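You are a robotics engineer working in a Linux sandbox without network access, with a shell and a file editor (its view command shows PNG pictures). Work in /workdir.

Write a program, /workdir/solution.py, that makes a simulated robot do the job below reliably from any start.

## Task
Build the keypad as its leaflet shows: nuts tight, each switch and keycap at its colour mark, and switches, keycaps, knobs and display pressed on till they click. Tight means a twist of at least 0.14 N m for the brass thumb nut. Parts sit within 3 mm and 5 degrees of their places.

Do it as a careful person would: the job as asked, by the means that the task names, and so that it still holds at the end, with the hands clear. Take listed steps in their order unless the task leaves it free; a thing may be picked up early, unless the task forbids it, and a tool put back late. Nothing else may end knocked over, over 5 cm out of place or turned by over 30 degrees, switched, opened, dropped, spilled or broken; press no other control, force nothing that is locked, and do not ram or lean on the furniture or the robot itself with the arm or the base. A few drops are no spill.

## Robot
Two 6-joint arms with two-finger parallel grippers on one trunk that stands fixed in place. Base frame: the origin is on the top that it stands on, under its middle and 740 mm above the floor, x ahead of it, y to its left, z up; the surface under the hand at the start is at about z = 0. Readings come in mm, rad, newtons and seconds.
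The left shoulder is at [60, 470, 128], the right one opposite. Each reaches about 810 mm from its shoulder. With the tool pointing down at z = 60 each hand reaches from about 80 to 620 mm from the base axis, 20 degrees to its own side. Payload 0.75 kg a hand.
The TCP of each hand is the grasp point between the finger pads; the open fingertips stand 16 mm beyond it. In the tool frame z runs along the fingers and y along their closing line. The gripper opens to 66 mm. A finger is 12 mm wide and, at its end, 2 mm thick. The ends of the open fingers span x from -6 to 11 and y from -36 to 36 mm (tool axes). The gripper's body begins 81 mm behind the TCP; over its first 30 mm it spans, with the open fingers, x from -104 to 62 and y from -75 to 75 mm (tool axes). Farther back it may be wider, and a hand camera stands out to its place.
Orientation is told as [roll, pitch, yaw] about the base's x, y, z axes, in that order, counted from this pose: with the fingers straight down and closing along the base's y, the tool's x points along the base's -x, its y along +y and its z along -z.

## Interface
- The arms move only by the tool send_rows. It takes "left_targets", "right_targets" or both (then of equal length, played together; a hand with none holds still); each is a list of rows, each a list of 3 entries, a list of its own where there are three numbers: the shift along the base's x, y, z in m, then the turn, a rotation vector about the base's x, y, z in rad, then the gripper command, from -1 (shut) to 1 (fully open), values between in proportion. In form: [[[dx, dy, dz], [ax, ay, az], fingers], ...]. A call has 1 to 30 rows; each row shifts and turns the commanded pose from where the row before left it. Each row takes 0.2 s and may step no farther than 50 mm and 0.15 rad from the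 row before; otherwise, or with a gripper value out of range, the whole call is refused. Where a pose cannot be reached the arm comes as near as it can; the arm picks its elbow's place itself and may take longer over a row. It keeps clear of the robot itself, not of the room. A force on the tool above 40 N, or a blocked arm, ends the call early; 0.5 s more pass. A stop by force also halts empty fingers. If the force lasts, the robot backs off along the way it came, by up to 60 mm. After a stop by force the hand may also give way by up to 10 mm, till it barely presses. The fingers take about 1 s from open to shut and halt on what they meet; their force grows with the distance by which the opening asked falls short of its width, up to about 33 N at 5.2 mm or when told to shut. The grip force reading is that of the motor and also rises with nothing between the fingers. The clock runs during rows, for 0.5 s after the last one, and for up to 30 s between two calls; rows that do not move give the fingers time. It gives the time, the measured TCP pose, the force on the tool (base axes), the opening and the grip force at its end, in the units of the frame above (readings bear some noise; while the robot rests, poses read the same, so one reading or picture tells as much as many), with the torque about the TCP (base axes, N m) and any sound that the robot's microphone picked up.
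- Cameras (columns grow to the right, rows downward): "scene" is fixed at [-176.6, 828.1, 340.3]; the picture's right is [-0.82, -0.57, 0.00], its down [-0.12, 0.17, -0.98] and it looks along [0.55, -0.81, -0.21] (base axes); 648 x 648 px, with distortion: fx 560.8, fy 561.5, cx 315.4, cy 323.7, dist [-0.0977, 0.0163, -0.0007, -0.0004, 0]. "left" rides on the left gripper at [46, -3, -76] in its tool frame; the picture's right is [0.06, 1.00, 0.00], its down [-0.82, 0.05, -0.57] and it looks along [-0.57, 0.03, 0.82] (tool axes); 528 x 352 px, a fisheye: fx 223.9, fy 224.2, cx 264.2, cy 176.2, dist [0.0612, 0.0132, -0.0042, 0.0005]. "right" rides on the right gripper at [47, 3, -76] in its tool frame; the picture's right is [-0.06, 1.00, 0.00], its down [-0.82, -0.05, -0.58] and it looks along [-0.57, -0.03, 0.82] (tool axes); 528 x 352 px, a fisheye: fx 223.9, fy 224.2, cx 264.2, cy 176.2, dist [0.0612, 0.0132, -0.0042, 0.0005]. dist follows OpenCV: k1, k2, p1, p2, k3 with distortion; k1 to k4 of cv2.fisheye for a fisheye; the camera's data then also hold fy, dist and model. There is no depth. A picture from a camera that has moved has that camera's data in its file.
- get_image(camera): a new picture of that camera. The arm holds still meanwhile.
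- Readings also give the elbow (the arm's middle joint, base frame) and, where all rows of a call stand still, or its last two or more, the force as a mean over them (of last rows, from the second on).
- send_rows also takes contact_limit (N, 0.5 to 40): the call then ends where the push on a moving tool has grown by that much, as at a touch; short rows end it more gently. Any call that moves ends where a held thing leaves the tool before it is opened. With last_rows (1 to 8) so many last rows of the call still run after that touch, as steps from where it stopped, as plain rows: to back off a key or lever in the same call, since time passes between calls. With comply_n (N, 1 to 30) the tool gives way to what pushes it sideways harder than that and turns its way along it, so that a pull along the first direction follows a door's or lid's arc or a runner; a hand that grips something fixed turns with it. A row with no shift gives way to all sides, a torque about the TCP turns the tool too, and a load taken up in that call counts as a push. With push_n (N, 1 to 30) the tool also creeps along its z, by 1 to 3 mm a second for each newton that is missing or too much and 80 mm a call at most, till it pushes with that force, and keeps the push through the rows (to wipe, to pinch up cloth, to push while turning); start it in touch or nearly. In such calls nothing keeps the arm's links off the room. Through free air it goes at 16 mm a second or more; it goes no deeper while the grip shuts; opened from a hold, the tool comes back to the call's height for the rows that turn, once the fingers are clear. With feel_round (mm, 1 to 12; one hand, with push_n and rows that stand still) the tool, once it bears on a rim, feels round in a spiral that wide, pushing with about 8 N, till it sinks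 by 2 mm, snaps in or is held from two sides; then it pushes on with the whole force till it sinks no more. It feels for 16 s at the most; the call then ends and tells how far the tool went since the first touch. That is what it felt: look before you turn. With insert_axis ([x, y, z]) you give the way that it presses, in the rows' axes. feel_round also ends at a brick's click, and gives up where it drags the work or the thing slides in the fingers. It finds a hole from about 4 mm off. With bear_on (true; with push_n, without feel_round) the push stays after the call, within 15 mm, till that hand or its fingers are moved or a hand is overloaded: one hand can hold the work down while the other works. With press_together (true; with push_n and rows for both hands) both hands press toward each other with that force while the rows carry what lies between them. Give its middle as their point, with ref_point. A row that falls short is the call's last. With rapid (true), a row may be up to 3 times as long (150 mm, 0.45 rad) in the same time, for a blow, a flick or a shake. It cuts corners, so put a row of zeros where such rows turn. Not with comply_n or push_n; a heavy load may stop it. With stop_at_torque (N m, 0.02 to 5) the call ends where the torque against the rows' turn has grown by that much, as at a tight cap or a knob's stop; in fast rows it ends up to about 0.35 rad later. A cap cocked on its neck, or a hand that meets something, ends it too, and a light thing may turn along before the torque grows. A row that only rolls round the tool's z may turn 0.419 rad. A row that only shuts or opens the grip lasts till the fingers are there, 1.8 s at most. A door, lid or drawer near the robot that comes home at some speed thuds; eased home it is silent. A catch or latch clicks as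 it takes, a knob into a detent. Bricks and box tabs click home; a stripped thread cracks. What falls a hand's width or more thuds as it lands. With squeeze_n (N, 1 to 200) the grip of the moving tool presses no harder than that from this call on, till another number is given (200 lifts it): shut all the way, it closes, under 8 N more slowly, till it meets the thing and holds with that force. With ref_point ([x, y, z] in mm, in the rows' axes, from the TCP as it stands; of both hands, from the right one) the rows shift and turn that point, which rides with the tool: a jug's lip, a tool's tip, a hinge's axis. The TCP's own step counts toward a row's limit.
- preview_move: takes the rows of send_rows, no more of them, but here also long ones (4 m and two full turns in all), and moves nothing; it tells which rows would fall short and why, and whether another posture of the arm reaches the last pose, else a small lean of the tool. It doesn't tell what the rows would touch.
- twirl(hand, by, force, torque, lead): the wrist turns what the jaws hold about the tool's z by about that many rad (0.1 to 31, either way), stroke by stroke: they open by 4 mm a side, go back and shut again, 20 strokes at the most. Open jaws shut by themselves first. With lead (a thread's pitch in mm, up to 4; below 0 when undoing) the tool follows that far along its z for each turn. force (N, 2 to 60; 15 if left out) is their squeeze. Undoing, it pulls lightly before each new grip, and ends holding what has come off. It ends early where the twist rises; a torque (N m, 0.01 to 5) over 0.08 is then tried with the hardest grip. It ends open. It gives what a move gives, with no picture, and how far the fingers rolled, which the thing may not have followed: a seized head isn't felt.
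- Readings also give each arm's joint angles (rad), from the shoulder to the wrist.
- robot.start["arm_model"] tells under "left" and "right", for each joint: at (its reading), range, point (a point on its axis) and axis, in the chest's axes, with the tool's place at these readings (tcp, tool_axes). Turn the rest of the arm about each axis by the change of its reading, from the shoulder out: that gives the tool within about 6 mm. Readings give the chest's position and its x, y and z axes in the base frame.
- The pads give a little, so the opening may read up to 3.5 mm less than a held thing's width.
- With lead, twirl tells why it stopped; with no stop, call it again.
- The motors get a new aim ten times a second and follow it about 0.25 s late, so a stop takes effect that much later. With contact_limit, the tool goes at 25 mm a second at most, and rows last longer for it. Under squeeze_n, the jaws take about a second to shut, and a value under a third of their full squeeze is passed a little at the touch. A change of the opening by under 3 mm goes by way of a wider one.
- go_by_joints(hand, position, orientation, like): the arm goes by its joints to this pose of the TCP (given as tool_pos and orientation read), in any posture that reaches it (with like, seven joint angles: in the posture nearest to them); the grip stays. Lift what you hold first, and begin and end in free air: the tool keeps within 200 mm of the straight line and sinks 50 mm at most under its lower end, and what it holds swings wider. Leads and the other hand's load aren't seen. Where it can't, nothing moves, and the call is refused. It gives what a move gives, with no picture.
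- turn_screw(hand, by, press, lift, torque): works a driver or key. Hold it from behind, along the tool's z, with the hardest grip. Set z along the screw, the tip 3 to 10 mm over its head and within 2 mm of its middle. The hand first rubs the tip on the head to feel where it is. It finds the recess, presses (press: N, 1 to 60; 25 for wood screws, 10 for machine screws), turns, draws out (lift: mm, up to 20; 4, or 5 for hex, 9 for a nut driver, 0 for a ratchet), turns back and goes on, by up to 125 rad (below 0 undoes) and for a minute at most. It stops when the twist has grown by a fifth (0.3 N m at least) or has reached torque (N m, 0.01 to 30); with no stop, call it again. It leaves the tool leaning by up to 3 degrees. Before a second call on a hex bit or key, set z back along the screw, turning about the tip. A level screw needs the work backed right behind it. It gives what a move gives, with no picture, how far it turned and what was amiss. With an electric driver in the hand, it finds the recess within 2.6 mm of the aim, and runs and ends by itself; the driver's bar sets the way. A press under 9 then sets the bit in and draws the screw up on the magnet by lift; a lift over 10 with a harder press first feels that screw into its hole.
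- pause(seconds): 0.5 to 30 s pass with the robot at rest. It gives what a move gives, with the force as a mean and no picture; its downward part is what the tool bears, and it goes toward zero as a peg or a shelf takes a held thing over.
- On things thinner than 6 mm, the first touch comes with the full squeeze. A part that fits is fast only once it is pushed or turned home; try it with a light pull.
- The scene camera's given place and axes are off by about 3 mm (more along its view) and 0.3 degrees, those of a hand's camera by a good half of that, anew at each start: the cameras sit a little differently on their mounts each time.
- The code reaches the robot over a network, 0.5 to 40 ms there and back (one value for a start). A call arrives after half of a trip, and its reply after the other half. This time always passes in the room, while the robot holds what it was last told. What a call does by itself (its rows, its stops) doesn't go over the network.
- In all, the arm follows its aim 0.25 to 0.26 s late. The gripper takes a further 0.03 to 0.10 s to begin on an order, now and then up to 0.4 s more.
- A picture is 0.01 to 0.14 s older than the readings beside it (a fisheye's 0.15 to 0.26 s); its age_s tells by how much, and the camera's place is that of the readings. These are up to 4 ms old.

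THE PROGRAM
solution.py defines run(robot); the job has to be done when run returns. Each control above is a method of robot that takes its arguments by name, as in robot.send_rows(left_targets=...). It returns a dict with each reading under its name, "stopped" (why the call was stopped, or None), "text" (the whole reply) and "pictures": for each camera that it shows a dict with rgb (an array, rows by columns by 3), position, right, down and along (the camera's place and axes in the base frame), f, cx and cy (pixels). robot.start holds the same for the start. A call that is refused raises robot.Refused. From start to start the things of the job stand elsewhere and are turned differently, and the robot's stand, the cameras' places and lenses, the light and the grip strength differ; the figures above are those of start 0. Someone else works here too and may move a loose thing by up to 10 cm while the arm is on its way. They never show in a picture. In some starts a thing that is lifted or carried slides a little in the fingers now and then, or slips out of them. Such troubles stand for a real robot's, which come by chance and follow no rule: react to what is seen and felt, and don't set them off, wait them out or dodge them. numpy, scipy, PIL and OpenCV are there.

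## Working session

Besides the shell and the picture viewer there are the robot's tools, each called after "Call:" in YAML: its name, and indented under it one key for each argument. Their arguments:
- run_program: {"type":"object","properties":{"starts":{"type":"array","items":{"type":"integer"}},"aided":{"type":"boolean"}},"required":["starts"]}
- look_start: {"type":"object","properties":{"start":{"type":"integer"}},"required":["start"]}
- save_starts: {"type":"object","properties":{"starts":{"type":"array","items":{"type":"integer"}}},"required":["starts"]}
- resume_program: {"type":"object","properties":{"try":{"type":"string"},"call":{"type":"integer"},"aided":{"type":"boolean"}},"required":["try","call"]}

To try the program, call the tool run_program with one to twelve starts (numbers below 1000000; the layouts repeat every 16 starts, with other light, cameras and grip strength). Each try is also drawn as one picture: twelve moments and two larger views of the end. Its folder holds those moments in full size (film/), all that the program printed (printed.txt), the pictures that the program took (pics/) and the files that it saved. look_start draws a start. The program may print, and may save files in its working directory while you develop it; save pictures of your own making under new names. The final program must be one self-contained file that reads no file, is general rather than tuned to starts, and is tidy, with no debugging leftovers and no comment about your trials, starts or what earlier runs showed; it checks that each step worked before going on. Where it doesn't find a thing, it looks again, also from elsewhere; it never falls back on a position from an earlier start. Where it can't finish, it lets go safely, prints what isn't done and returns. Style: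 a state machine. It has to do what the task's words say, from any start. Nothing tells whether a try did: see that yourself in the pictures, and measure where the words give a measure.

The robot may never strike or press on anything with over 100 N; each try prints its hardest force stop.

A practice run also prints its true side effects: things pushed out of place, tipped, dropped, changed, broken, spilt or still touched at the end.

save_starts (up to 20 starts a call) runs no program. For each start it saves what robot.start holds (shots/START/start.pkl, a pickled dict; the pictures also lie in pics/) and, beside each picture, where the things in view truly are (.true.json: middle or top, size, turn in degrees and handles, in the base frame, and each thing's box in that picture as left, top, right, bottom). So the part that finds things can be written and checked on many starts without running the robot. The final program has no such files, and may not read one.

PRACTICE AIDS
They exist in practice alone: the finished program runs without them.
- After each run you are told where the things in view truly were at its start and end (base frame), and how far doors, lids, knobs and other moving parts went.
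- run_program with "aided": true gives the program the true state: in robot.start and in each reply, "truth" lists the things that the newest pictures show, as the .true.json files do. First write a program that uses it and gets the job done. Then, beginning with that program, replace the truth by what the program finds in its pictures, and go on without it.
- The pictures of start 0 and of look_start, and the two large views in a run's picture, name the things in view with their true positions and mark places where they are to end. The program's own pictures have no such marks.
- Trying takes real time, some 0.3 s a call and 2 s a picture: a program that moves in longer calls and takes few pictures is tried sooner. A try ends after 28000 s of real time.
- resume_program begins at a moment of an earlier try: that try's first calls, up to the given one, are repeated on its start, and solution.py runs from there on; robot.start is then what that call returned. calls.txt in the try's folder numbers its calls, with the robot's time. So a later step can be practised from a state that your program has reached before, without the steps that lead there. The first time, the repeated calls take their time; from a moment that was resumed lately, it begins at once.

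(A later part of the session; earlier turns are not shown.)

```bash
cd /workdir; cat src/m_arm.py; cat tmp/harness.py; cat tmp/wrap_full.py
```

```text
# ---------------------------------------------------------------- moving an arm

FULL_OPENING = 66.0
TRAVEL_HEIGHT = 100.0
LONGEST_SPAN = 598.0        # from shoulder to wrist
STIFFNESS = np.array([400.0, 400.0, 180.0, 60.0, 60.0, 10.0])     # of the joints, in N m for each rad
LIGHT_PUSH = 9.5            # in N, for a part that has not yet found its hole
UP = np.array([0, 0, 1.0])
GRIPPER_BODY = np.array([(x, sign * y, -81) for x, y in ((-104, 25), (-25, 75), (25, 75), (62, 25)) for sign in (1, -1)])
# The balls, as middle and radius, that the robot keeps clear of its own foot.
HAND_BALLS = np.array([(0, sign * y, z, radius) for y, z, radius in ((31, -14, 53), (32, -64, 68)) for sign in (1, -1)])
SIDE_WALL, LEAFLETS = 615.0, 575.0      # the y and the x that the hand's body has to stay within


class Trouble(Exception):
    """A step did not work out."""


def raised(frame, by):
    return pose(by * UP) @ frame


def reach_of(side, points):
    """How far points lie from a shoulder, seen from above."""
    return np.linalg.norm(np.asarray(points)[..., :2] - SHOULDERS[side][:2], axis=-1)


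def outward_at(side, frame):
    return unit(np.r_[frame[:2, 3] - SHOULDERS[side][:2], 0])


def span_of(side, tool):
    return np.linalg.norm(apply(tool, (0, 0, -WRIST_TO_TCP)) - SHOULDERS[side])


def eased(side, tool, longest=LONGEST_SPAN):
    """The pose, leant outward about the TCP as far as it takes to come within the arm's reach."""
    for _ in range(160):
        if span_of(side, tool) <= longest:
            break
        tool = nudged(tool, np.r_[0, 0, 0, 0.005 * np.cross(outward_at(side, tool), UP)])
    return tool


def line(start, goal, pace):
    """Poses along the straight way from start to goal, pace mm apart at most."""
    step = step_to(start, goal)
    count = int(np.ceil(max(np.linalg.norm(step[:3]) / pace, np.linalg.norm(step[3:]) / 0.1, 1)))
    return [nudged(start, step * k / count) for k in range(1, count + 1)]


def grip_pose(at, yaw=0.0, lean=0.0):
    """The tool pose that has the middle of the fingertips at this point, leaning about their closing line."""
    return hand_down(at, yaw) @ pose(turn=(0, lean, 0)) @ pose(-TIPS)


def shortfall(room):
    """The cost of too little room: 0 from a room of 1 up, 1 where there is none."""
    return float(np.sum(np.maximum(1 - np.asarray(room), 0) ** 2))


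def strain(side, tool):
    """How near a tool pose comes to the arm's limits and to the room: 0 when easy, above 1 when not to be used."""
    joints = joints_for(side, tool)
    if joints is None:
        return 100.0
    body = apply(tool, GRIPPER_BODY)
    balls = apply(tool, HAND_BALLS[:, :3])
    off_foot = np.hypot(np.maximum(reach_of(side, balls) - 82, 0), np.maximum(balls[:, 2] - 70, 0)) - HAND_BALLS[:, 3]
    off_pole = np.linalg.norm(body[:, :2], axis=1) - FEET[0][1]
    elbow = abs(SHOULDERS[side][1] + 300 * np.sin(joints[1]) * np.sin(joints[0]))
    return shortfall([(LONGEST_SPAN - span_of(side, tool)) / 45, (3.0 - joints[2]) / 0.3, (1.7 - abs(joints[3])) / 0.5,
                      (2.15 - joints[4]) / 0.2, (joints[4] - 0.15) / 0.2, (2.9 - abs(joints[5])) / 0.5,
                      (SIDE_WALL - 15 - elbow) / 40, (SIDE_WALL - np.abs(body[:, 1]).max()) / 30,
                      (body[:, 2].min() - 28) / 15, (LEAFLETS - body[:, 0].max()) / 50,
                      off_foot.min() / 15, off_pole.min() / 25])


def sweep(side, start, goal, pace):
    """Poses between two poses, along which all joints turn evenly."""
    ends = [joints_for(side, eased(side, frame)) for frame in (start, goal)]
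    if any(joints is None for joints in ends):
        raise Trouble(f"the {side} arm does not reach there")

    def poses(count):
        return [chain(side, joints)[0] for joints in np.linspace(*ends, count + 1)]

    coarse = poses(8)
    steps = np.linalg.norm(np.reshape([step_to(a, b) for a, b in zip(coarse, coarse[1:])], (8, 2, 3)), axis=2)
    return poses(int(np.ceil(8 * np.max(steps / (pace, 0.135)) + 1e-6)))[1:]


def way_out(side, frame):
    """Two poses that lead from near the robot's feet to where the hand can turn freely."""
    drawn_out = pose(outward_at(side, frame) * max(260 - reach_of(side, frame[:3, 3]), 0)) @ frame
    swing = pose(SHOULDERS[side], (0, 0, 0.05 * np.sign(SHOULDERS[side][1]))) @ pose(-SHOULDERS[side])
    swung = drawn_out
    while np.linalg.norm(swung[:2, 3]) < 200:
        swung = swing @ swung
    return [drawn_out, swung]


class Arm:
    """One arm with its camera. Goals are true poses; the calibration turns them into commands."""

    def __init__(self, robot, side):
        self.robot, self.side = robot, side
        self.calibration = Calibration(side)
        self.gains = (1, 1, 1)
        self.reply = robot.start
        self.aim = self.read_pose()     # the commanded pose
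        self.sure_of_aim = False
        self.lag = np.zeros(6)          # how far the joints stay behind their aim at the end of a descent
        self.gap = FULL_OPENING
        self.snaps = self.pops = 0      # how often a part has been heard to snap in, and to pop out again

    def reading(self, name):
        return np.array(self.reply[f"{self.side}_{name}"])

    def read_pose(self):
        frame = hand_down(self.reading("tool_pos"))
        frame[:3, :3] = Rotation.from_euler("xyz", self.reading("orientation")).as_matrix() @ frame[:3, :3]
        return frame

    def true_pose(self):
        return self.calibration.to_true(self.read_pose())

    def to_read(self, goal):
        for longest in (604, 598, 590, 580):
            read = self.calibration.to_read(eased(self.side, goal, longest))
            if read is not None:
                return eased(self.side, read)
        raise Trouble(f"the {self.side} arm does not reach there")

    def listen(self, reply):
        heard = "".join(row for row in reply["text"].splitlines() if row.startswith("heard"))
        self.snaps, self.pops = self.snaps + heard.count("snap"), self.pops + heard.count("pop")
        return reply

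    def clicks(self):
        """How many parts have snapped in and have stayed so."""
        return self.snaps - self.pops

    def look(self):
        picture = self.listen(self.robot.get_image(camera=self.side))["pictures"][self.side]
        return View(picture, self.calibration, float(self.reading("opening")), self.gains)

    def rows(self, aims):
        fingers = float(np.clip(2 * self.gap / FULL_OPENING - 1, -1, 1))
        steps = [step_to(a, b) for a, b in zip([self.aim] + aims, aims)]
        return {f"{self.side}_targets": [[(step[:3] / 1000).tolist(), step[3:].tolist(), fingers] for step in steps]}

    def follow(self, aims, **options):
        """Sends one row for each commanded pose. Returns why the arm stopped early, if it did."""
        for begin in range(0, len(aims), 30):
            batch = [eased(self.side, aim) for aim in aims[begin:begin + 30]]
            self.reply = self.listen(self.robot.send_rows(**self.rows(batch), **options))
            stopped = self.reply["stopped"] or ("out of reach" if "out of reach" in self.reply["text"] else None)
            if stopped:
                self.aim, self.sure_of_aim = self.read_pose(), False
                return stopped
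            self.aim = batch[-1]
        return None

    def take_command(self):
        """Makes the commanded pose a known one again; the hand has to be in free air."""
        aim = eased(self.side, raised(self.read_pose(), 10))
        orientation = Rotation.from_matrix((aim @ hand_down((0, 0, 0)))[:3, :3]).as_euler("xyz")
        with suppress(self.robot.Refused):
            self.reply = self.listen(self.robot.go_by_joints(
                hand=self.side, position=aim[:3, 3].tolist(), orientation=orientation.tolist(),
                like=self.reading("joint angles").tolist()))
            self.aim, self.sure_of_aim = aim, True

    def move(self, aims):
        stopped = self.follow(aims)
        if stopped:
            raise Trouble(f"the {self.side} arm was stopped on its way: {stopped}")

    def shift(self, step, pace=20.0, rest=0, **options):
        """Shifts (and turns) the commanded pose in a straight line."""
        aims = line(self.aim, nudged(self.aim, np.r_[step, np.zeros(6 - len(step))]), pace)
        return self.follow(aims + aims[-1:] * rest, **options)

    def rise(self, by, pace=15.0):
        """Lifts the hand into free air."""
        self.shift(by * UP, pace, rest=2)
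        self.take_command()

    def draw_up(self, by, step):
        """Raises the aim step by step until the tool has followed by this much."""
        top = self.read_pose()[2, 3] + by
        for _ in range(int(40 / step)):
            if self.read_pose()[2, 3] < top:
                self.shift(step * UP, pace=4, rest=2)

    def way_to(self, aim, over, pace):
        """Commanded poses that lead up to the height over, across, and down to the aim."""
        start, end = (eased(self.side, raised(frame, max(over - frame[2, 3], 0))) for frame in (self.aim, aim))
        stops = [start, end]
        if np.linalg.norm(step_to(start, end) / (90, 90, 500, 0.4, 0.4, 0.4)) > 1:
            stops[1:1] = way_out(self.side, start) + way_out(self.side, end)[::-1]
        aims = line(self.aim, start, 25) if start[2, 3] > self.aim[2, 3] + 1 else []
        for before, after in zip(stops, stops[1:]):
            aims += [] if np.allclose(before, after) else sweep(self.side, before, after, pace)
        return aims + (line(end, aim, 25) if end[2, 3] > aim[2, 3] + 1 else [aim])

    def can_go(self, goal):
        """Whether the way to this pose keeps clear of the robot itself."""
        aims = self.way_to(self.to_read(goal), TRAVEL_HEIGHT, 40.0)
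        if beside_feet(np.array(aims)[:, :3, 3]).min() > 150:
            return True
        rows = self.rows(aims[::-(1 + len(aims) // 30)][::-1])
        return "every row is in reach" in self.robot.preview_move(**rows)["text"]

    def go(self, goal, over=TRAVEL_HEIGHT, pace=40.0):
        """Comes to rest at about this pose, crossing at the height over or higher."""
        aims = self.way_to(self.to_read(goal), over, pace)
        self.move(aims + aims[-1:] * 3)

    def land(self, goal, tolerance=0.5, over=0.0, pace=40.0, attempts=4):
        """Comes down onto this pose, and again until it is within tolerance. Returns the step that is left.

        Coming from a leaning, turned pose above, all joints take up their friction the same way each time."""
        read = self.to_read(goal)
        for attempt in range(attempts):
            aim = nudged(read, self.lag)
            above = nudged(aim, np.r_[32 * UP, 0.05 * outward_at(self.side, read) + 0.03 * UP])
            way = self.way_to(above, over, pace) if over and not attempt else line(self.aim, above, 20)
            self.move(way + [above] * 2 + line(above, raised(aim, 11), 7) + line(raised(aim, 11), aim, 3) + [aim] * 2)
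            miss = step_to(self.read_pose(), read)
            self.lag = self.lag + miss * (0.6 if attempt else 1)
            if attempts > 1: log('    land',attempt,(miss*[1,1,1,57,57,57]).round(1))  #dbg
            if np.linalg.norm(miss * (1, 1, 0.25, 30, 30, 60)) < tolerance * (1 + attempt / 4):
                break
        return miss

    def arrive(self, goal, over=TRAVEL_HEIGHT, pace=40.0):
        """Comes down onto a pose in free air at a new place, and learns the joints' lag there."""
        self.lag = np.zeros(6)
        self.land(goal, over=over, pace=pace, attempts=1)

    def sink_to(self, height, beyond=3.0):
        """Lowers the tool to this true height, aiming at most beyond mm deeper. Returns how far above it stays."""
        left = self.true_pose()[2, 3] - height
        room = left + beyond
        while left > 0.5 and room > 0.3:
            step = min(max(left - 0.7, 0.8), room)
            self.move(line(self.aim, raised(self.aim, -step), 3.0) + [raised(self.aim, -step)])
            room, left = room - step, self.true_pose()[2, 3] - height
        return left

    def set_gap(self, gap, squeeze=200):
        self.gap = min(gap, FULL_OPENING)
        self.follow([self.aim] * 2, squeeze_n=squeeze)

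    def holds(self, width, slack=2.0):
        return self.gap == 0 and max(width - 4, 2) < self.reading("opening") < width + slack

    def roll(self, by, step=0.41, **options):
        """Turns the tool about its own axis. Returns why it stopped early, if it did."""
        count = int(np.ceil(abs(by) / step))
        aims = [self.aim @ level((0, 0, 0), by * k / count) for k in range(1, count + 1)]
        return self.follow(aims + aims[-1:] * 2, **options)

    def roll_to(self, angle, step=0.41, **options):
        return self.roll(angle - joints_for(self.side, self.aim)[5], step, **options)

    def push(self):
        return float(self.reading("contact_force")[2])

    def twist(self):
        return float(self.reading("torque")[2])

    def feel_down(self, depth, ease=1.0):
        """Lowers the tool until it bears on something, by this depth at most. Returns whether it does.

        ease is the share of the push that it then takes back."""
        free, top = self.push(), self.read_pose()[2, 3]
        lead = self.aim[2, 3] - top
        while top - self.read_pose()[2, 3] < depth:
            self.move([raised(self.aim, -2.5)] * 3)
            lost = lead - (self.aim[2, 3] - self.read_pose()[2, 3])
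            if self.push() - free > 3 and lost > 1 or lost > 8:
                log('    felt after %.1f lost %.1f push %.1f'%(top-self.read_pose()[2,3],lost,self.push()-free))  #dbg
                self.move([raised(self.aim, ease * lost)] * 2)
                return True
        return False

    def press(self, force, depth, clicks, lightly=0.0):
        """Bears straight down until the clicks come to this count, up to this force and depth.

        Over the first mm of the way, as many as lightly tells, it gives only a light push.
        Returns the aim at which it would barely press."""
        start, free, top = self.aim, self.push(), self.read_pose()[2, 3]
        joints = joints_for(self.side, start)
        tool, axes, places = chain(self.side, joints)
        # Under a load the soft joints would also push sideways, unless the aim gives way with them.
        bent = joints - np.cross(axes, tool[:3, 3] - places)[:, 2] / 1000 / STIFFNESS
        give = step_to(start, chain(self.side, bent)[0]) * (1, 1, 0, 1, 1, 1)
        load = 0.0
        seen = []  #dbg
        for sunk in np.arange(2.5, depth + 1.5 * force, 2.5):
            if self.follow([nudged(raised(start, -sunk), 0.45 * max(load - 6, 0) * give)] * 3):
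                return self.aim
            load, down = self.push() - free, top - self.read_pose()[2, 3]
            seen.append('%.1f/%.0f'%(down,load))  #dbg
            if self.clicks() >= clicks or load > (force if down > lightly else LIGHT_PUSH) or down > depth:
                break
        log('    press lightly %.1f'%lightly,*seen)  #dbg
        return raised(start, -down)

    def feel_round(self, force):
        """Seeks the hole under the part in the hand and pushes the part into it."""
        self.follow([self.aim] * 30, push_n=force, feel_round=3)
        self.aim, self.sure_of_aim = self.read_pose(), False
# dev harness: exec'd inside solution.py during development
exec(open('/workdir/tmp/dev.py').read())
import re,traceback
LOG=open('log.txt','w')
def log(*a): print(*a,file=LOG,flush=True)
def start_no(): return int(os.getcwd().split('start')[-1].split('_')[0])
def text(r): return ' '.join(l for l in r['text'].split('\n') if not re.match(r'(left_|right_|chest|time:|stops so far|hardest press|(left|right) joints allow)',l)).strip()[:200]
def ps(F): return '%s %s'%(F[:3,3].round(1),np.degrees(Rotation.from_matrix(F[:3,:3]).as_euler('xyz')).round(1))
class Spy:
    def __init__(s,robot): s.r=robot;s.start=robot.start;s.n=0;s.truth={};s.Refused=robot.Refused;s.last=None;s.time=0;s.tag=''
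    def __getattr__(s,name):
        f=getattr(s.r,name)
        def call(**k):
            r=f(**k);s.n+=1;s.last=r;s.time=r.get('time',s.time)
            for t in r.get('truth') or []: s.truth[t['name']]=t
            if (name!='get_image' or 'heard' in r['text']) and text(r): log('  #%d'%s.n,name,{a:b for a,b in k.items() if a.startswith('stop')} or '','|',text(r))
            return r
        return call
def _look(a):
    r=a.listen(a.robot.get_image(camera=a.side));p=r['pictures'][a.side]
    d=dict(h=a.side,pic=p,tag=a.robot.tag,op=float(a.reading('opening')),truth=r.get('truth'),cal=a.calibration.values.copy(),mount=a.calibration.mount,gains=a.gains,blur=a.calibration.blur)
    os.makedirs('rec',exist_ok=True);pickle.dump(d,open('rec/%04d.pkl'%a.robot.n,'wb'))
    v=View(p,a.calibration,float(a.reading('opening')),a.gains);v.n=a.robot.n;return v
Arm.look=_look
def traced(cls):
    import functools
    for name in 'survey clear_way move_case find_board pick_board start_nut lay_board put_board_back check_board find_part pick_part set_part_down check_hold align_part press_part press_again press_from_above check_part run_nut_down take_nut_anew tighten_nut recover lose_part finish take_back final_check'.split():
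        if not hasattr(cls,name): continue
        def wrap_(f,name):
            @functools.wraps(f)
            def g(s):
                s.robot.tag=name+' '+(s.step.name if s.to_do else '');log('%s #%d t=%.0f cpu=%.0f wall=%.0f'%(s.robot.tag,s.robot.n,s.robot.time,time.process_time(),time.time()-T0));return f(s)
            return g
        setattr(cls,name,wrap_(getattr(cls,name),name))
T0=time.time();traced(Job)
def dev_run(robot,prepare=None):
    import contextlib
    J=Job(Spy(robot))
    if prepare: prepare(J)
    try:
        with contextlib.redirect_stdout(LOG): J.run()
    except Exception: log(traceback.format_exc())
    log('END t=%.0f'%J.robot.time)
import random
def VARIANT(step): return random.choice((0,0.5) if step.kind=='cap' else (0,1))
exec(open('/workdir/tmp/harness.py').read())
CAP=3000
def run(robot):
    choose=Job.choose_step
    def choose_step(J):
        if J.robot.time>CAP or J.step.failures>8 if J.to_do else 0: J.left_undone+=J.to_do[:99 if J.robot.time>CAP else 1];J.to_do=J.to_do[99 if J.robot.time>CAP else 1:]
        return choose(J)
    Job.choose_step=choose_step
    dev_run(robot)
```

```bash
cd /workdir; cat src/o_plan.py src/n_survey.py
```

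```text
# ---------------------------------------------------------------- choosing grips and places

# For each kind of part: how high above its underside the fingertips take it; the height of its underside in the
# case's frame where it first meets its seat, where it has surely found it and where it is home; the hardest push.
Fitting = namedtuple("Fitting", "tips entry found home force")
FITTINGS = {"nut": Fitting(4, STUD_TOP, 20, 16.6, 0), "switch": Fitting(7.5, 16.6, 14.3, 11.6, 16),
            "cap": Fitting(3.5, 26.6, 21.3, 22.6, 14), "display": Fitting(3, 15.6, 13.8, 11.6, 16),
            "knob": Fitting(4, 30.5, 26, 20, 18)}
TIGHT = 0.14            # the twist of a tight nut, in N m
NUT_OFF_MIDDLE = 2.5    # a nut is held nearer to the tool's axis than the middle of the fingertips is
LETTING_GO = 20         # how much wider than a part the fingers open, so that they do not brush it on their way up
STUD_GAP = 34           # how far they open around a stud or the nut on it
# part is the pose of the part, tool that of the tool in the part's frame; direct grips are fit for mounting it.
Grip = namedtuple("Grip", "cost part tool width gap direct")
# end is -1 or 1 along the case, grip the tool's pose in the case's frame, way the poses that the case goes through.
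Drag = namedtuple("Drag", "worth side end grip way")


def clearance(points, boxes):
    """How far the points stay from the table and from boxes, each a pose and two corners; below 0 inside."""
    least = points[:, 2].min()
    for frame, (low, high) in boxes:
        local = (points - frame[:3, 3]) @ frame[:3, :3]
        beyond = np.maximum(low - local, local - high)
        least = min(least, np.min(np.linalg.norm(np.maximum(beyond, 0), axis=1) + np.minimum(beyond.max(axis=1), 0)))
    return least


def finger_ends(gap):
    """Points on the outside of the fingers' ends, in the tool's frame."""
    rings = [(16.2, -1.4, 8.5, 2), (9, -4, 10, 5), (2, -6.5, 11.3, 8), (-10, -11, 13.7, 13.5)]
    return np.array([(x, sign * (gap / 2 + y), z) for z, back, front, thick in rings
                     for x in np.linspace(back, front, 3) for y in (0, thick) for sign in (1, -1)])


def crowding(tool, gap, boxes):
    """The cost of the fingers and the gripper's body coming near to other things."""
    return shortfall([clearance(apply(tool, finger_ends(gap)), boxes) / 2.2, clearance(apply(tool, GRIPPER_BODY), boxes) / 12])


def direct_grip(kind):
    """The tool pose, in a small part's frame, that is fit for mounting it."""
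    tool = grip_pose(FITTINGS[kind].tips * UP, (kind == "display") * np.pi / 2)
    return tool @ pose((NUT_OFF_MIDDLE * (kind == "nut"), 0, 0))


def grips(side, kind, frame, boxes):
    """The ways to take hold of a small part, one for each way that the hand can point."""
    shape, options = SHAPES[kind], []
    if not shape.period and tilt_of(frame) > 0.1:
        frame = frame @ level((0, 0, 0), np.arctan2(-frame[2, 0], frame[2, 1]))

    def rated(cost, part, tool, width, direct, skew=0.0):
        if (part @ tool)[2, 2] > -0.6:
            return []
        cost += 2 * strain(side, part @ tool) + 2 * abs((part @ tool)[2, 1]) + abs(skew)
        gaps = width + 14 * abs(skew) + np.array([15, 7])
        return [Grip(cost + crowding(part @ tool, gap, boxes) + extra, part, tool, width, gap, direct)
                for gap, extra in zip(gaps, (0, 0.4)) if cost < 6]

    # Close to the arm's foot the hand cannot always square up to the part.
    skews = (0, 0.3, -0.3, 0.6, -0.6) if beside_feet(frame[:3, 3]) < 85 else (0,)
    for quarter in np.arange(0, 3.99, 1 if shape.period else 1 / 3):
        lengthwise = kind == "display" and quarter % 2 == 1
        part = frame @ level((0, 0, 0), (quarter - lengthwise) * np.pi / 2)
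        width = shape.size[0 if lengthwise else 1]
        if tilt_of(frame) < 0.12 and lengthwise == (kind == "display"):
            options += sorted(rated(0, part, direct_grip(kind), width, True), key=first)[:1]
        for skew, lean in product(skews, np.radians(range(-150, 151, 10))):
            tool = nudged(grip_pose(shape.middle, lengthwise * np.pi / 2, lean) @ pose(TIPS), np.r_[0, 0, 0, skew * part[2, :3]])
            depths = [grip for depth in (3, 1, -1)
                      for grip in rated(1 + abs(lean) - depth / 8, part, tool @ pose(depth * UP - TIPS), width, False, skew)]
            options += sorted(depths, key=first)[:1]
    return options


def setting_down(side, kind, held, at, boxes):
    """The tool pose that sets a held part down on this point as nearly upright as the arm can."""
    options = []
    for yaw, lean in product(np.arange(12) * np.pi / 6, np.arange(-0.85, 0.66, 0.05)):
        tool = grip_pose(at, yaw, lean)
        lowest = min(SHAPES[kind].lowest(tool @ held), apply(tool, finger_ends(20))[:, 2].min())
        tool = raised(tool, at[2] - lowest)
        cost = 3 * tilt_of(tool @ held) + strain(side, tool) + strain(side, raised(tool, 60))
        options.append((cost + shortfall([clearance(apply(tool, GRIPPER_BODY), boxes) / 15]), tool))
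    return min(options, key=first)[1]


def board_grips():
    """The tool poses that hold a board by its long edges, with the nearer hole in the camera's view."""
    return [grip_pose((-32 * np.cos(yaw), 0, -1.5), yaw) for yaw in (0, np.pi)]


def board_view(frame, tool):
    """The tool pose from which to look at a board that is taken or laid down with this grip."""
    return raised(frame @ tool @ pose((40, 0, 0)), 42)


def by_header(tool):
    """The same grip, moved onto the header of the circuit board."""
    return pose(HEADER.mean(axis=0) - 3.5 * UP - apply(tool, TIPS)) @ tool


def footprint(board, frame):
    return apply(frame, square(*board.size[:2]))


def awkwardness(case, boards_left, mat):
    """How badly the case lies for the arms that have to work on it."""
    ends = apply(case, [(x, y + CIRCUIT.seat[1], 0) for x, y in ENCODERS])
    room = [(575 - reach_of("right", ends).max()) / 35, (ends[:, 0].min() - 150) / 40, (440 - ends[:, 0].max()) / 30,
            (min(inside(mat, corner) for corner in footprint(CASE, case)) + 15) / 20]
    if boards_left:
        room.append((575 - reach_of("left", apply(case, [(0, 0, 0), (0, STUD_Y, 0)])).max()) / 30)
    return shortfall(room)


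def beside_case(case, points):
    """How far points lie outside the case, seen from above."""
    local = (np.reshape(points, (-1, 3)) - case[:3, 3]) @ case[:3, :2]
    return np.linalg.norm(np.maximum(np.abs(local) - CASE.size[:2] / 2, 0), axis=1)


def dragged(case, end, goal):
    """The poses that the case goes through as the stud at one end (-1 or 1) is lifted and led to its goal.

    The feet at the other end trail behind it, like the wheel of a barrow."""
    stud, feet = (end * STUD_X[1], STUD_Y, 0), (-end * 110, 0, 0)
    frames = [level(case[:3, 3], yaw_of(case))]
    start = apply(frames[0], stud)
    stop = np.r_[apply(goal, stud)[:2], start[2]]
    for at in np.linspace(start, stop, 2 + int(np.linalg.norm(stop - start) / 8))[1:]:
        before, after = (complex(*(point - apply(frames[-1], feet))[:2]) for point in (apply(frames[-1], stud), at))
        frames.append(level(at, yaw_of(frames[-1]) + np.angle(after / before)) @ pose(-np.array(stud)))
    return frames


def next_drag(case, goal, mat, top, boxes, side_in_use):
    """The drag that brings the case nearest to its goal, or None; top is the height from which the studs stand free.

    An end whose feet are off the mat comes first, or they would catch on its edge."""
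    options = []
    for side, end, yaw, lean in product(SHOULDERS, (-1, 1), np.arange(12) * np.pi / 6, (0, 0.3, -0.3, 0.5, -0.5)):
        grip = grip_pose((end * STUD_X[1], STUD_Y, top + 5 * abs(lean)), yaw, lean)

        def within_reach(frame):
            return span_of(side, frame @ grip) < 612 and strain(side, eased(side, frame @ grip, 585)) < 1

        way = list(takewhile(within_reach, dragged(case, end, goal))) if within_reach(case) else []
        if len(way) > 2:
            overhang = 25 - min(inside(mat, corner) for corner in apply(case, square(0, 40, 0, (end * 110, 0))))
            ease = 4 * (side == side_in_use) + 2 * abs(np.cos(yaw)) + 0.5 * end * np.cos(yaw) - 10 * abs(lean)
            ease -= 3 * min(strain(side, case @ grip), 2) + 20 * crowding(case @ raised(grip, 3), STUD_GAP, boxes)
            options.append(Drag(len(way) + np.interp(overhang, (0, 20, 30), (0, 10, 60)) + ease, side, end, grip, way))
    return max(options, key=first, default=None)


def in_the_way(way, goal, points):
    """Which small parts, given by their middles, the case would touch on this way or crowd at its goal."""
    return (np.min([beside_case(frame, points) for frame in way], axis=0) < 22) | (beside_case(goal, points) < 32)


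def place_for_case(case, boards_left, mat, boards, parts):
    """A pose for the case that the arms reach well and that keeps clear of boards and parts, given as points."""
    options = []
    for x, y, yaw in product(range(250, 371, 10), range(-110, 41, 10), np.radians(range(-60, 61, 10))):
        goal = level((x, y, case[2, 3]), yaw_of(case) + wrap(yaw - yaw_of(case), np.pi))
        way = np.linalg.norm(step_to(case, goal) * (1, 1, 0, 0, 0, 100))
        near_boards = shortfall(beside_case(goal, boards).min(initial=100) / 15 - 0.5)
        options.append((awkwardness(goal, boards_left, mat) + near_boards + way / 3000, goal))
    options = [(cost + 0.15 * in_the_way(line(case, goal, 20), goal, parts).sum(), goal) for cost, goal in sorted(options, key=first)[:100]]
    return min(options, key=first)[1]


# ---------------------------------------------------------------- looking over the bench

# Where each hand looks from, as x, y, z and yaw.
SURVEYS = {
    "left": [(400, 290, 150, 0), (290, 290, 150, 0), (300, 290, 90, 1.57), (380, 250, 90, 0.3), (400, 130, 150, 0),
             (330, 250, 100, -1.57), (330, 100, 150, -1.57), (280, 20, 130, -1.57), (200, 120, 150, -1.57),
             (250, 280, 100, -2.9), (250, 100, 130, -0.5), (300, 400, 150, 0)],
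    "right": [(330, -430, 150, 0), (400, -300, 150, 0), (400, -150, 150, 0), (300, -30, 150, 0.6),
              (330, -60, 130, 1.57), (230, -60, 150, 1.57), (230, -170, 150, 1.57), (230, -300, 150, 1.57),
              (260, -420, 150, 1.57), (250, -330, 100, 2.9), (200, -170, 100, 2.9), (300, -250, 80, 1.57),
              (320, -220, 80, 0), (330, -300, 80, -1.57), (200, -250, 150, -1.57), (260, -480, 150, -1.57)]}
# The height at which each hand sees things of a strong colour, and how unsure that is.
COLOUR_HEIGHTS = {
    "left": {"pink": (22, 1), "orange": (25, 2), "green": (16, 8)},
    "right": {"red": (13, 3), "yellow": (13, 2), "green": (13, 3), "blue": (13, 3), "orange": (25, 2), "purple": (12, 3)}}
TOUCH_PLACES = np.array([(230, -340, 0), (410, -340, 0), (420, -60, 0), (230, -60, 0)])


def look_from(arm, stops):
    """Takes a picture from each stop."""
    views = []
    for *at, yaw in stops:
        arm.go(hand_down(at, yaw))
        views.append(arm.look())
    return views


def align(arm, views, touches=()):
    align_views(arm.calibration, views, COLOUR_HEIGHTS[arm.side], touches)
    for view in views:
        view.refresh(arm.gains)


def calibrate(arm):
    """Looks over the arm's side of the bench and fits the calibration to the pictures, which it returns."""
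    arm.gap = FULL_OPENING
    arm.take_command()
    views = look_from(arm, SURVEYS[arm.side])
    fit_mount(arm.calibration, views)
    arm.gains = white_balance(views)
    for view in views:
        view.refresh(arm.gains)
    align(arm, views)
    return views


def touch_mat(arm, spots):
    """Touches the mat with the shut fingers at each spot. Returns the joint angles of the touches that met it."""
    arm.gap, touches = 0, []
    for spot in spots:
        arm.arrive(grip_pose(spot + 20 * UP))
        touched = arm.feel_down(30, ease=0)
        log('  touch',spot.round(),touched,'%.1f'%(apply(arm.true_pose(),TIPS)[2]-MAT_TOP))  #dbg
        if touched and apply(arm.true_pose(), TIPS)[2] < MAT_TOP + 8:
            touches.append(joints_for(arm.side, arm.read_pose()))
    arm.rise(40)
    arm.gap = FULL_OPENING
    return touches


def park(arm):
    *at, yaw = SURVEYS[arm.side][-1]
    arm.go(hand_down(at, yaw))


def look_at(arm, at, height, earlier=(), boxes=()):
    """Takes a picture of this point from the easiest pose whose camera is well away from those of earlier views."""
    options = []
    for yaw, lean, back in product(np.arange(12) * np.pi / 6, (0, 0.25, 0.5), (0, 35, 70)):
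        tool = grip_pose(at + height * UP, yaw, lean) @ pose((back, 0, 0))
        tool = raised(tool, max(20 - clearance(apply(tool, finger_ends(arm.gap)), boxes), 0))
        camera, effort = apply(tool, arm.calibration.mount[:3, 3]), strain(arm.side, tool)
        cost = effort + lean + back / 60 + 0.02 * np.linalg.norm(turn_of(tool @ inverse(arm.aim)))
        alike = shortfall([np.linalg.norm(camera - view.camera[:3, 3]) / 80 for view in earlier])
        options += [(cost + 3 * alike, tool)] if effort < 1.5 else []
    for _, tool in sorted(options, key=first)[:20]:
        if arm.can_go(tool):
            arm.go(tool)
            return arm.look()
    raise Trouble(f"the {arm.side} hand cannot look at {at.round()}")
```

```bash
cd /workdir; cat src/a_base.py | sed -n 1,60p; cat src/e_small.py
```

```text
"""Builds the keypad: boards onto the case, nuts, switches, keycaps, display and knobs.

Lengths are in mm, angles in rad, poses are 4 x 4 matrices. A part's own frame has its origin in
the middle of its underside, x along the key row (red to yellow) and y toward the orange rim.
"""
from collections import namedtuple
from contextlib import suppress
from copy import copy
from itertools import product, takewhile

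import cv2
import numpy as np
from scipy.spatial.transform import Rotation
from scipy.special import ndtri
from scipy.stats import theilslopes

cv2.setNumThreads(1)


# ---------------------------------------------------------------- poses

def pose(at=(0, 0, 0), turn=(0, 0, 0)):
    """The pose with this origin and this rotation vector."""
    result = np.eye(4)
    result[:3, :3] = cv2.Rodrigues(np.array(turn, float))[0]
    result[:3, 3] = at
    return result


def level(at, yaw=0.0):
    return pose(at, (0, 0, yaw))


def hand_down(at, yaw=0.0):
    """The tool pose with the fingers straight down."""
    return level(at, yaw) @ np.diag([-1.0, 1.0, -1.0, 1.0])


def inverse(frame):
    return np.linalg.inv(frame)


def apply(frame, points):
    return np.asarray(points, float) @ frame[:3, :3].T + frame[:3, 3]


def turn_of(frame):
    return Rotation.from_matrix(frame[:3, :3]).as_rotvec()


def yaw_of(frame):
    return np.arctan2(frame[1, 0], frame[0, 0])


def tilt_of(frame):
    return np.arccos(np.clip(frame[2, 2], -1, 1))


def wrap(angle, period=2 * np.pi):
    return (angle + period / 2) % period - period / 2


# ---------------------------------------------------------------- the small parts, fitted by drawing them

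BODY, BLACK = 0, 1
FINE = 3    # drawn points to a pixel's side
# Colour differences count more than differences of brightness.
CONTRAST = np.array([(0.35, 0.35, 0.35), (0.9, -0.9, 0), (0.5, 0.5, -1.0)], np.float32)


# The colour of each paint where the mat is MAT_GREY, and the least and the most light that it gives back.
PAINTS = {"red": ((172, 58, 52), 0.35, 1.5), "brown": ((118, 71, 48), 0.35, 1.4),
          "blue": ((56, 90, 160), 0.35, 1.5), "white": ((188, 182, 172), 0.5, 1.5),
          "green": ((60, 126, 68), 0.35, 1.5), "yellow": ((188, 150, 52), 0.35, 1.5),
          "brass": ((140, 103, 30), 0.25, 2.0), "grey": ((150, 149, 148), 0.3, 1.7),
          "purple": ((100, 62, 160), 0.3, 1.5), "black": ((40, 39, 38), 0.2, 1.3)}


def nearest_shade(colours, paint):
    """The nearest colours that a paint can take in light, shade and gloss."""
    colour, least, most = PAINTS[paint]
    metric = CONTRAST.T @ CONTRAST
    toward, white = metric @ colour / (colour @ metric @ colour), metric.sum(axis=0) / metric.sum()
    gloss = 0
    for _ in range(4):
        shade = np.clip((colours - gloss) @ toward, least, most)[..., None] * colour
        gloss = np.clip((colours - shade) @ white, 0, 50)[..., None]
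    return shade + gloss


def misfit(difference):
    """A robust measure of colour differences."""
    return np.log1p(np.sum((difference @ CONTRAST.T) ** 2, axis=-1) / 15 ** 2)


def shaded(background, rgb):
    """The background, darkened where a shadow explains the picture better."""
    share = np.sum(rgb * background, axis=-1) / (np.sum(background ** 2, axis=-1) + 1)
    return background * np.clip(share, 0.75, 1)[..., None]


class Shape:
    """A stack of solids, each given as (lower ring, upper ring, material, dark inlay or None)."""

    def __init__(self, solids, period, rests, mirrors=False):
        self.period, self.rests = period, rests     # the turn after which it looks alike; tilts it can lie at
        self.mirrors = mirrors                      # whether its top may glare
        self.materials, self.faces, corners = [BODY], [], []
        for lower, upper, material, inlay in solids:
            count, group = len(lower), max(1, len(lower) // 6)
            faces = [([lower[i], lower[(i + 1) % count], upper[(i + 1) % count], upper[i]], material, i % group == 0)
                     for i in range(count)]
            faces += [(lower[::-1], material, True), (upper, material, True)]
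            faces += [] if inlay is None else [(inlay, BLACK, True)]
            for ring, face_material, own_colour in faces:
                if own_colour:
                    self.materials.append(face_material)
                span = slice(len(corners), len(corners) + len(ring))
                self.faces.append((span, len(self.materials) - 1, lower[0, 2], upper[0, 2]))
                corners.extend(ring)
        self.corners, self.materials = np.array(corners), np.array(self.materials)
        self.anchors = np.array([self.corners[face[0]][0] for face in self.faces])
        self.normals = np.array([np.cross(*np.diff(self.corners[face[0]][:3], axis=0)) for face in self.faces])
        self.spans = np.array([face[2:] for face in self.faces])
        # Colours to draw it in when only its edges matter.
        self.inks = np.zeros((len(self.materials) - 1, 3))
        for face, normal in zip(self.faces, unit(self.normals)):
            shade = 25 * abs(normal[2]) + 10 * bool(period) * abs(normal[0])
            self.inks[face[1] - 1] = np.array((100, 100, 100) if self.materials[face[1]] == BODY else (20, 20, 20)) + shade
        self.height = self.corners[:, 2].max()
        self.middle = np.array([0, 0, self.height / 2])
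        self.size = np.ptp(self.corners, axis=0)

    def resting(self, at, floor, yaw=0.0, tilt=0.0):
        """Its pose when it lies on the floor with its middle over this point."""
        frame = level((0, 0, 0), yaw) @ pose(turn=(tilt, 0, 0))
        frame[:2, 3] = at[:2] - apply(frame, self.middle)[:2]
        frame[2, 3] = floor - self.lowest(frame)
        return frame

    def lowest(self, frame):
        return apply(frame, self.corners)[:, 2].min()

    def moved(self, frame, step):
        """The pose nudged about the part's middle."""
        return nudged(frame @ pose(self.middle), step) @ pose(-self.middle)


class Patch:
    """The piece of a picture around a small part."""

    def __init__(self, view, at, radius):
        self.view = view
        self.scale = view.focal[0] / np.linalg.norm(at - view.camera[:3, 3])
        half = int(radius * self.scale) + 4
        self.corner, self.size = np.round(view.project(at)) - half, 2 * half + 1
        grid = self.corner + np.stack(np.meshgrid(np.arange(self.size), np.arange(self.size)), axis=-1)
        self.rgb, self.free = sample(view.rgb, grid), view.shows(grid).astype(np.float32)
        cell = np.arange(self.size * FINE) // FINE
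        self.cells = (cell[:, None] * self.size + cell).ravel()

    def _draw(self, shape, frame, inks):
        """A finely drawn picture of the part, each face in its ink."""
        pixels = (self.view.project(apply(frame, shape.corners)) - self.corner + 0.5) * FINE - 0.5
        pixels = np.round(np.clip(pixels, -3000, 3000) * 8).astype(np.int32)
        eye = (self.view.camera[:3, 3] - frame[:3, 3]) @ frame[:3, :3]
        facing = np.flatnonzero(np.sum((eye - shape.anchors) * shape.normals, axis=1) > 0)
        farness = np.abs(np.clip(eye[2], shape.spans[facing, 0], shape.spans[facing, 1]) - eye[2])
        canvas = np.zeros((self.size * FINE, self.size * FINE, len(inks[0])), np.uint8)
        for index in facing[np.argsort(-farness, kind="stable")]:
            span, label = shape.faces[index][:2]
            cv2.fillConvexPoly(canvas, pixels[span], inks[label - 1], shift=3)
        return canvas

    def cover(self, shape, frame):
        """Each pixel's share of the background and of each face."""
        count = len(shape.materials)
        labels = self._draw(shape, frame, [(label,) for label in range(1, count)]).ravel()
        shares = np.bincount(self.cells * count + labels, minlength=self.size ** 2 * count).astype(np.float32)
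        return cv2.GaussianBlur(shares.reshape(self.size, self.size, count) / FINE ** 2, (0, 0), self.view.blur)

    def paint(self, shape, frame, colours, background):
        """The picture that the part would give."""
        drawn = self._draw(shape, frame, np.c_[colours / 1.25, np.full(len(colours), 255)].tolist())
        drawn = cv2.resize(drawn, (self.size, self.size), interpolation=cv2.INTER_AREA).astype(np.float32)
        drawn = cv2.GaussianBlur(drawn, (0, 0), self.view.blur)
        return 1.25 * drawn[..., :3] + (1 - drawn[..., 3:] / 255) * background

    def around(self, cover, margin):
        """The pixels on the part or within margin mm of it."""
        outside = (cover[..., 0] > 0.5).astype(np.uint8)
        return cv2.distanceTransform(outside, cv2.DIST_L2, 3) < margin * self.scale + 2 * self.view.blur + 0.5

    def filled_in(self, hole):
        """The picture with the hole filled in from its surroundings."""
        total = np.dstack([self.rgb, np.ones_like(self.free)]) * (~hole * self.free)[..., None]
        near = cv2.GaussianBlur(total, (0, 0), 1.5)
        total = near + 0.02 * cv2.blur(near, (11, 11)) + 1e-4 * total.mean(axis=(0, 1))
        return total[..., :3] / (total[..., 3:] + 1e-12)

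    def face_colours(self, cover, background, shape, paint):
        """The colour of each face that explains the picture best, kept near what its paint can look like."""
        faces = cover[..., 1:].reshape(self.size ** 2, -1)
        rest = (self.rgb - cover[..., :1] * background).reshape(-1, 3)
        weighted = faces.T * self.free.ravel()
        overlap, seen = weighted @ faces, weighted @ rest
        mean = seen.sum(axis=0) / (overlap.sum() + 1e-6)
        colours = np.linalg.solve(overlap + 0.3 * np.eye(len(overlap)), seen + 0.3 * mean)
        allowed = np.where(shape.materials[1:, None] == BLACK, nearest_shade(colours, "black"),
                           nearest_shade(colours, paint))
        if shape.mirrors and colours[-2:].max() > 1.1 * MAT_GREY:
            allowed[-2:] = colours[-2:]
        return np.clip(allowed + np.clip(colours - allowed, -6, 6), 0, 315)


def fit_shape(patches, part, frame, spreads, margins=(3, 3, 2, 1, 0, 0, 0), prior=None):
    """Fits a small part's pose to pictures, from coarse to fine.

    spreads tells how far the pose may be off the prior; 0 holds a value. A margin tells, for one round,
    how far the pose may still be off."""
    shape, prior = SHAPES[part[0]], frame if prior is None else prior
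    spreads = np.array(spreads, float)
    free = np.flatnonzero(spreads)
    step = step_to(prior @ pose(shape.middle), frame @ pose(shape.middle))
    probes = np.array([1, 1, 1.5, 0.1, 0.1, 0.1]) * 0.7 / patches[0].scale
    for margin in margins:
        slopes, errors = [], []
        for patch in patches:
            cover = patch.cover(shape, shape.moved(prior, step))
            region = patch.around(cover, margin)
            background = patch.filled_in(region)
            colours = patch.face_colours(cover, background, shape, part[1])

            def filtered(image):
                image = image @ CONTRAST.T * patch.free[..., None]
                if margin:
                    image = cv2.GaussianBlur(image, (0, 0), 0.5 * margin * patch.scale)
                else:
                    image = image - 0.8 * cv2.blur(image, (9, 9))
                return image[region].ravel()

            def drawn(offset):
                return patch.paint(shape, shape.moved(prior, step + offset), colours, background)

            errors.append(filtered(drawn(0) - patch.rgb))
            slopes.append([filtered(drawn(probe / 2) - drawn(-probe / 2)) / probe.sum() for probe in np.diag(probes)[free]])
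        change = robust_step(np.hstack(slopes).T, np.concatenate(errors), 40.0 if margin else 15.0, step[free],
                             spreads[free] / 4)
        limit = (3 + 2 * margin) * probes[free]
        step[free] += np.clip(1.3 * change, -limit, limit)
    return shape.moved(prior, step)


# tilts at which a part can lie are in degrees
SHAPES = {
    "switch": Shape([(square(12.2, 12.2, 0), square(13.8, 13.8, 1), BLACK, None),
                     (square(13.8, 13.8, 1), square(13.8, 13.8, 5), BLACK, None),
                     (square(15.6, 15.6, 5), square(13.9, 13.9, 11), BODY, square(7, 7, 11)),
                     (square(3.9, 1.3, 11), square(3.9, 1.3, 15), BODY, None),
                     (square(1.3, 3.9, 11), square(1.3, 3.9, 15), BODY, None)], np.pi / 2, (0, 30, 70, 96, 120, 144)),
    "cap": Shape([(square(17.4, 17.4, 0), square(13.2, 13.2, 9.4), BODY, square(4.4, 4.4, 0)[::-1])], np.pi / 2,
                 (0, 20, 40, 102, 180)),
    "nut": Shape([(circle(11, 0), circle(11, 3.6), BODY, None),
                  (circle(19.6, 3.6), circle(19.6, 13), BODY, circle(5.5, 13))], 0, (0, 25, 90, 115, 180), True),
    "knob": Shape([(circle(20, 0), circle(20, 12.8), BODY, None),
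                   (circle(20, 12.8), circle(17.6, 14), BODY, None)], 0, (0, 25, 90), True),
    "display": Shape([(square(37.5, 17.6, 0), square(37.5, 17.6, 9), BODY, square(31.9, 11.8, 9))], np.pi,
                     (0, 25, 90, 180), True),
}
```

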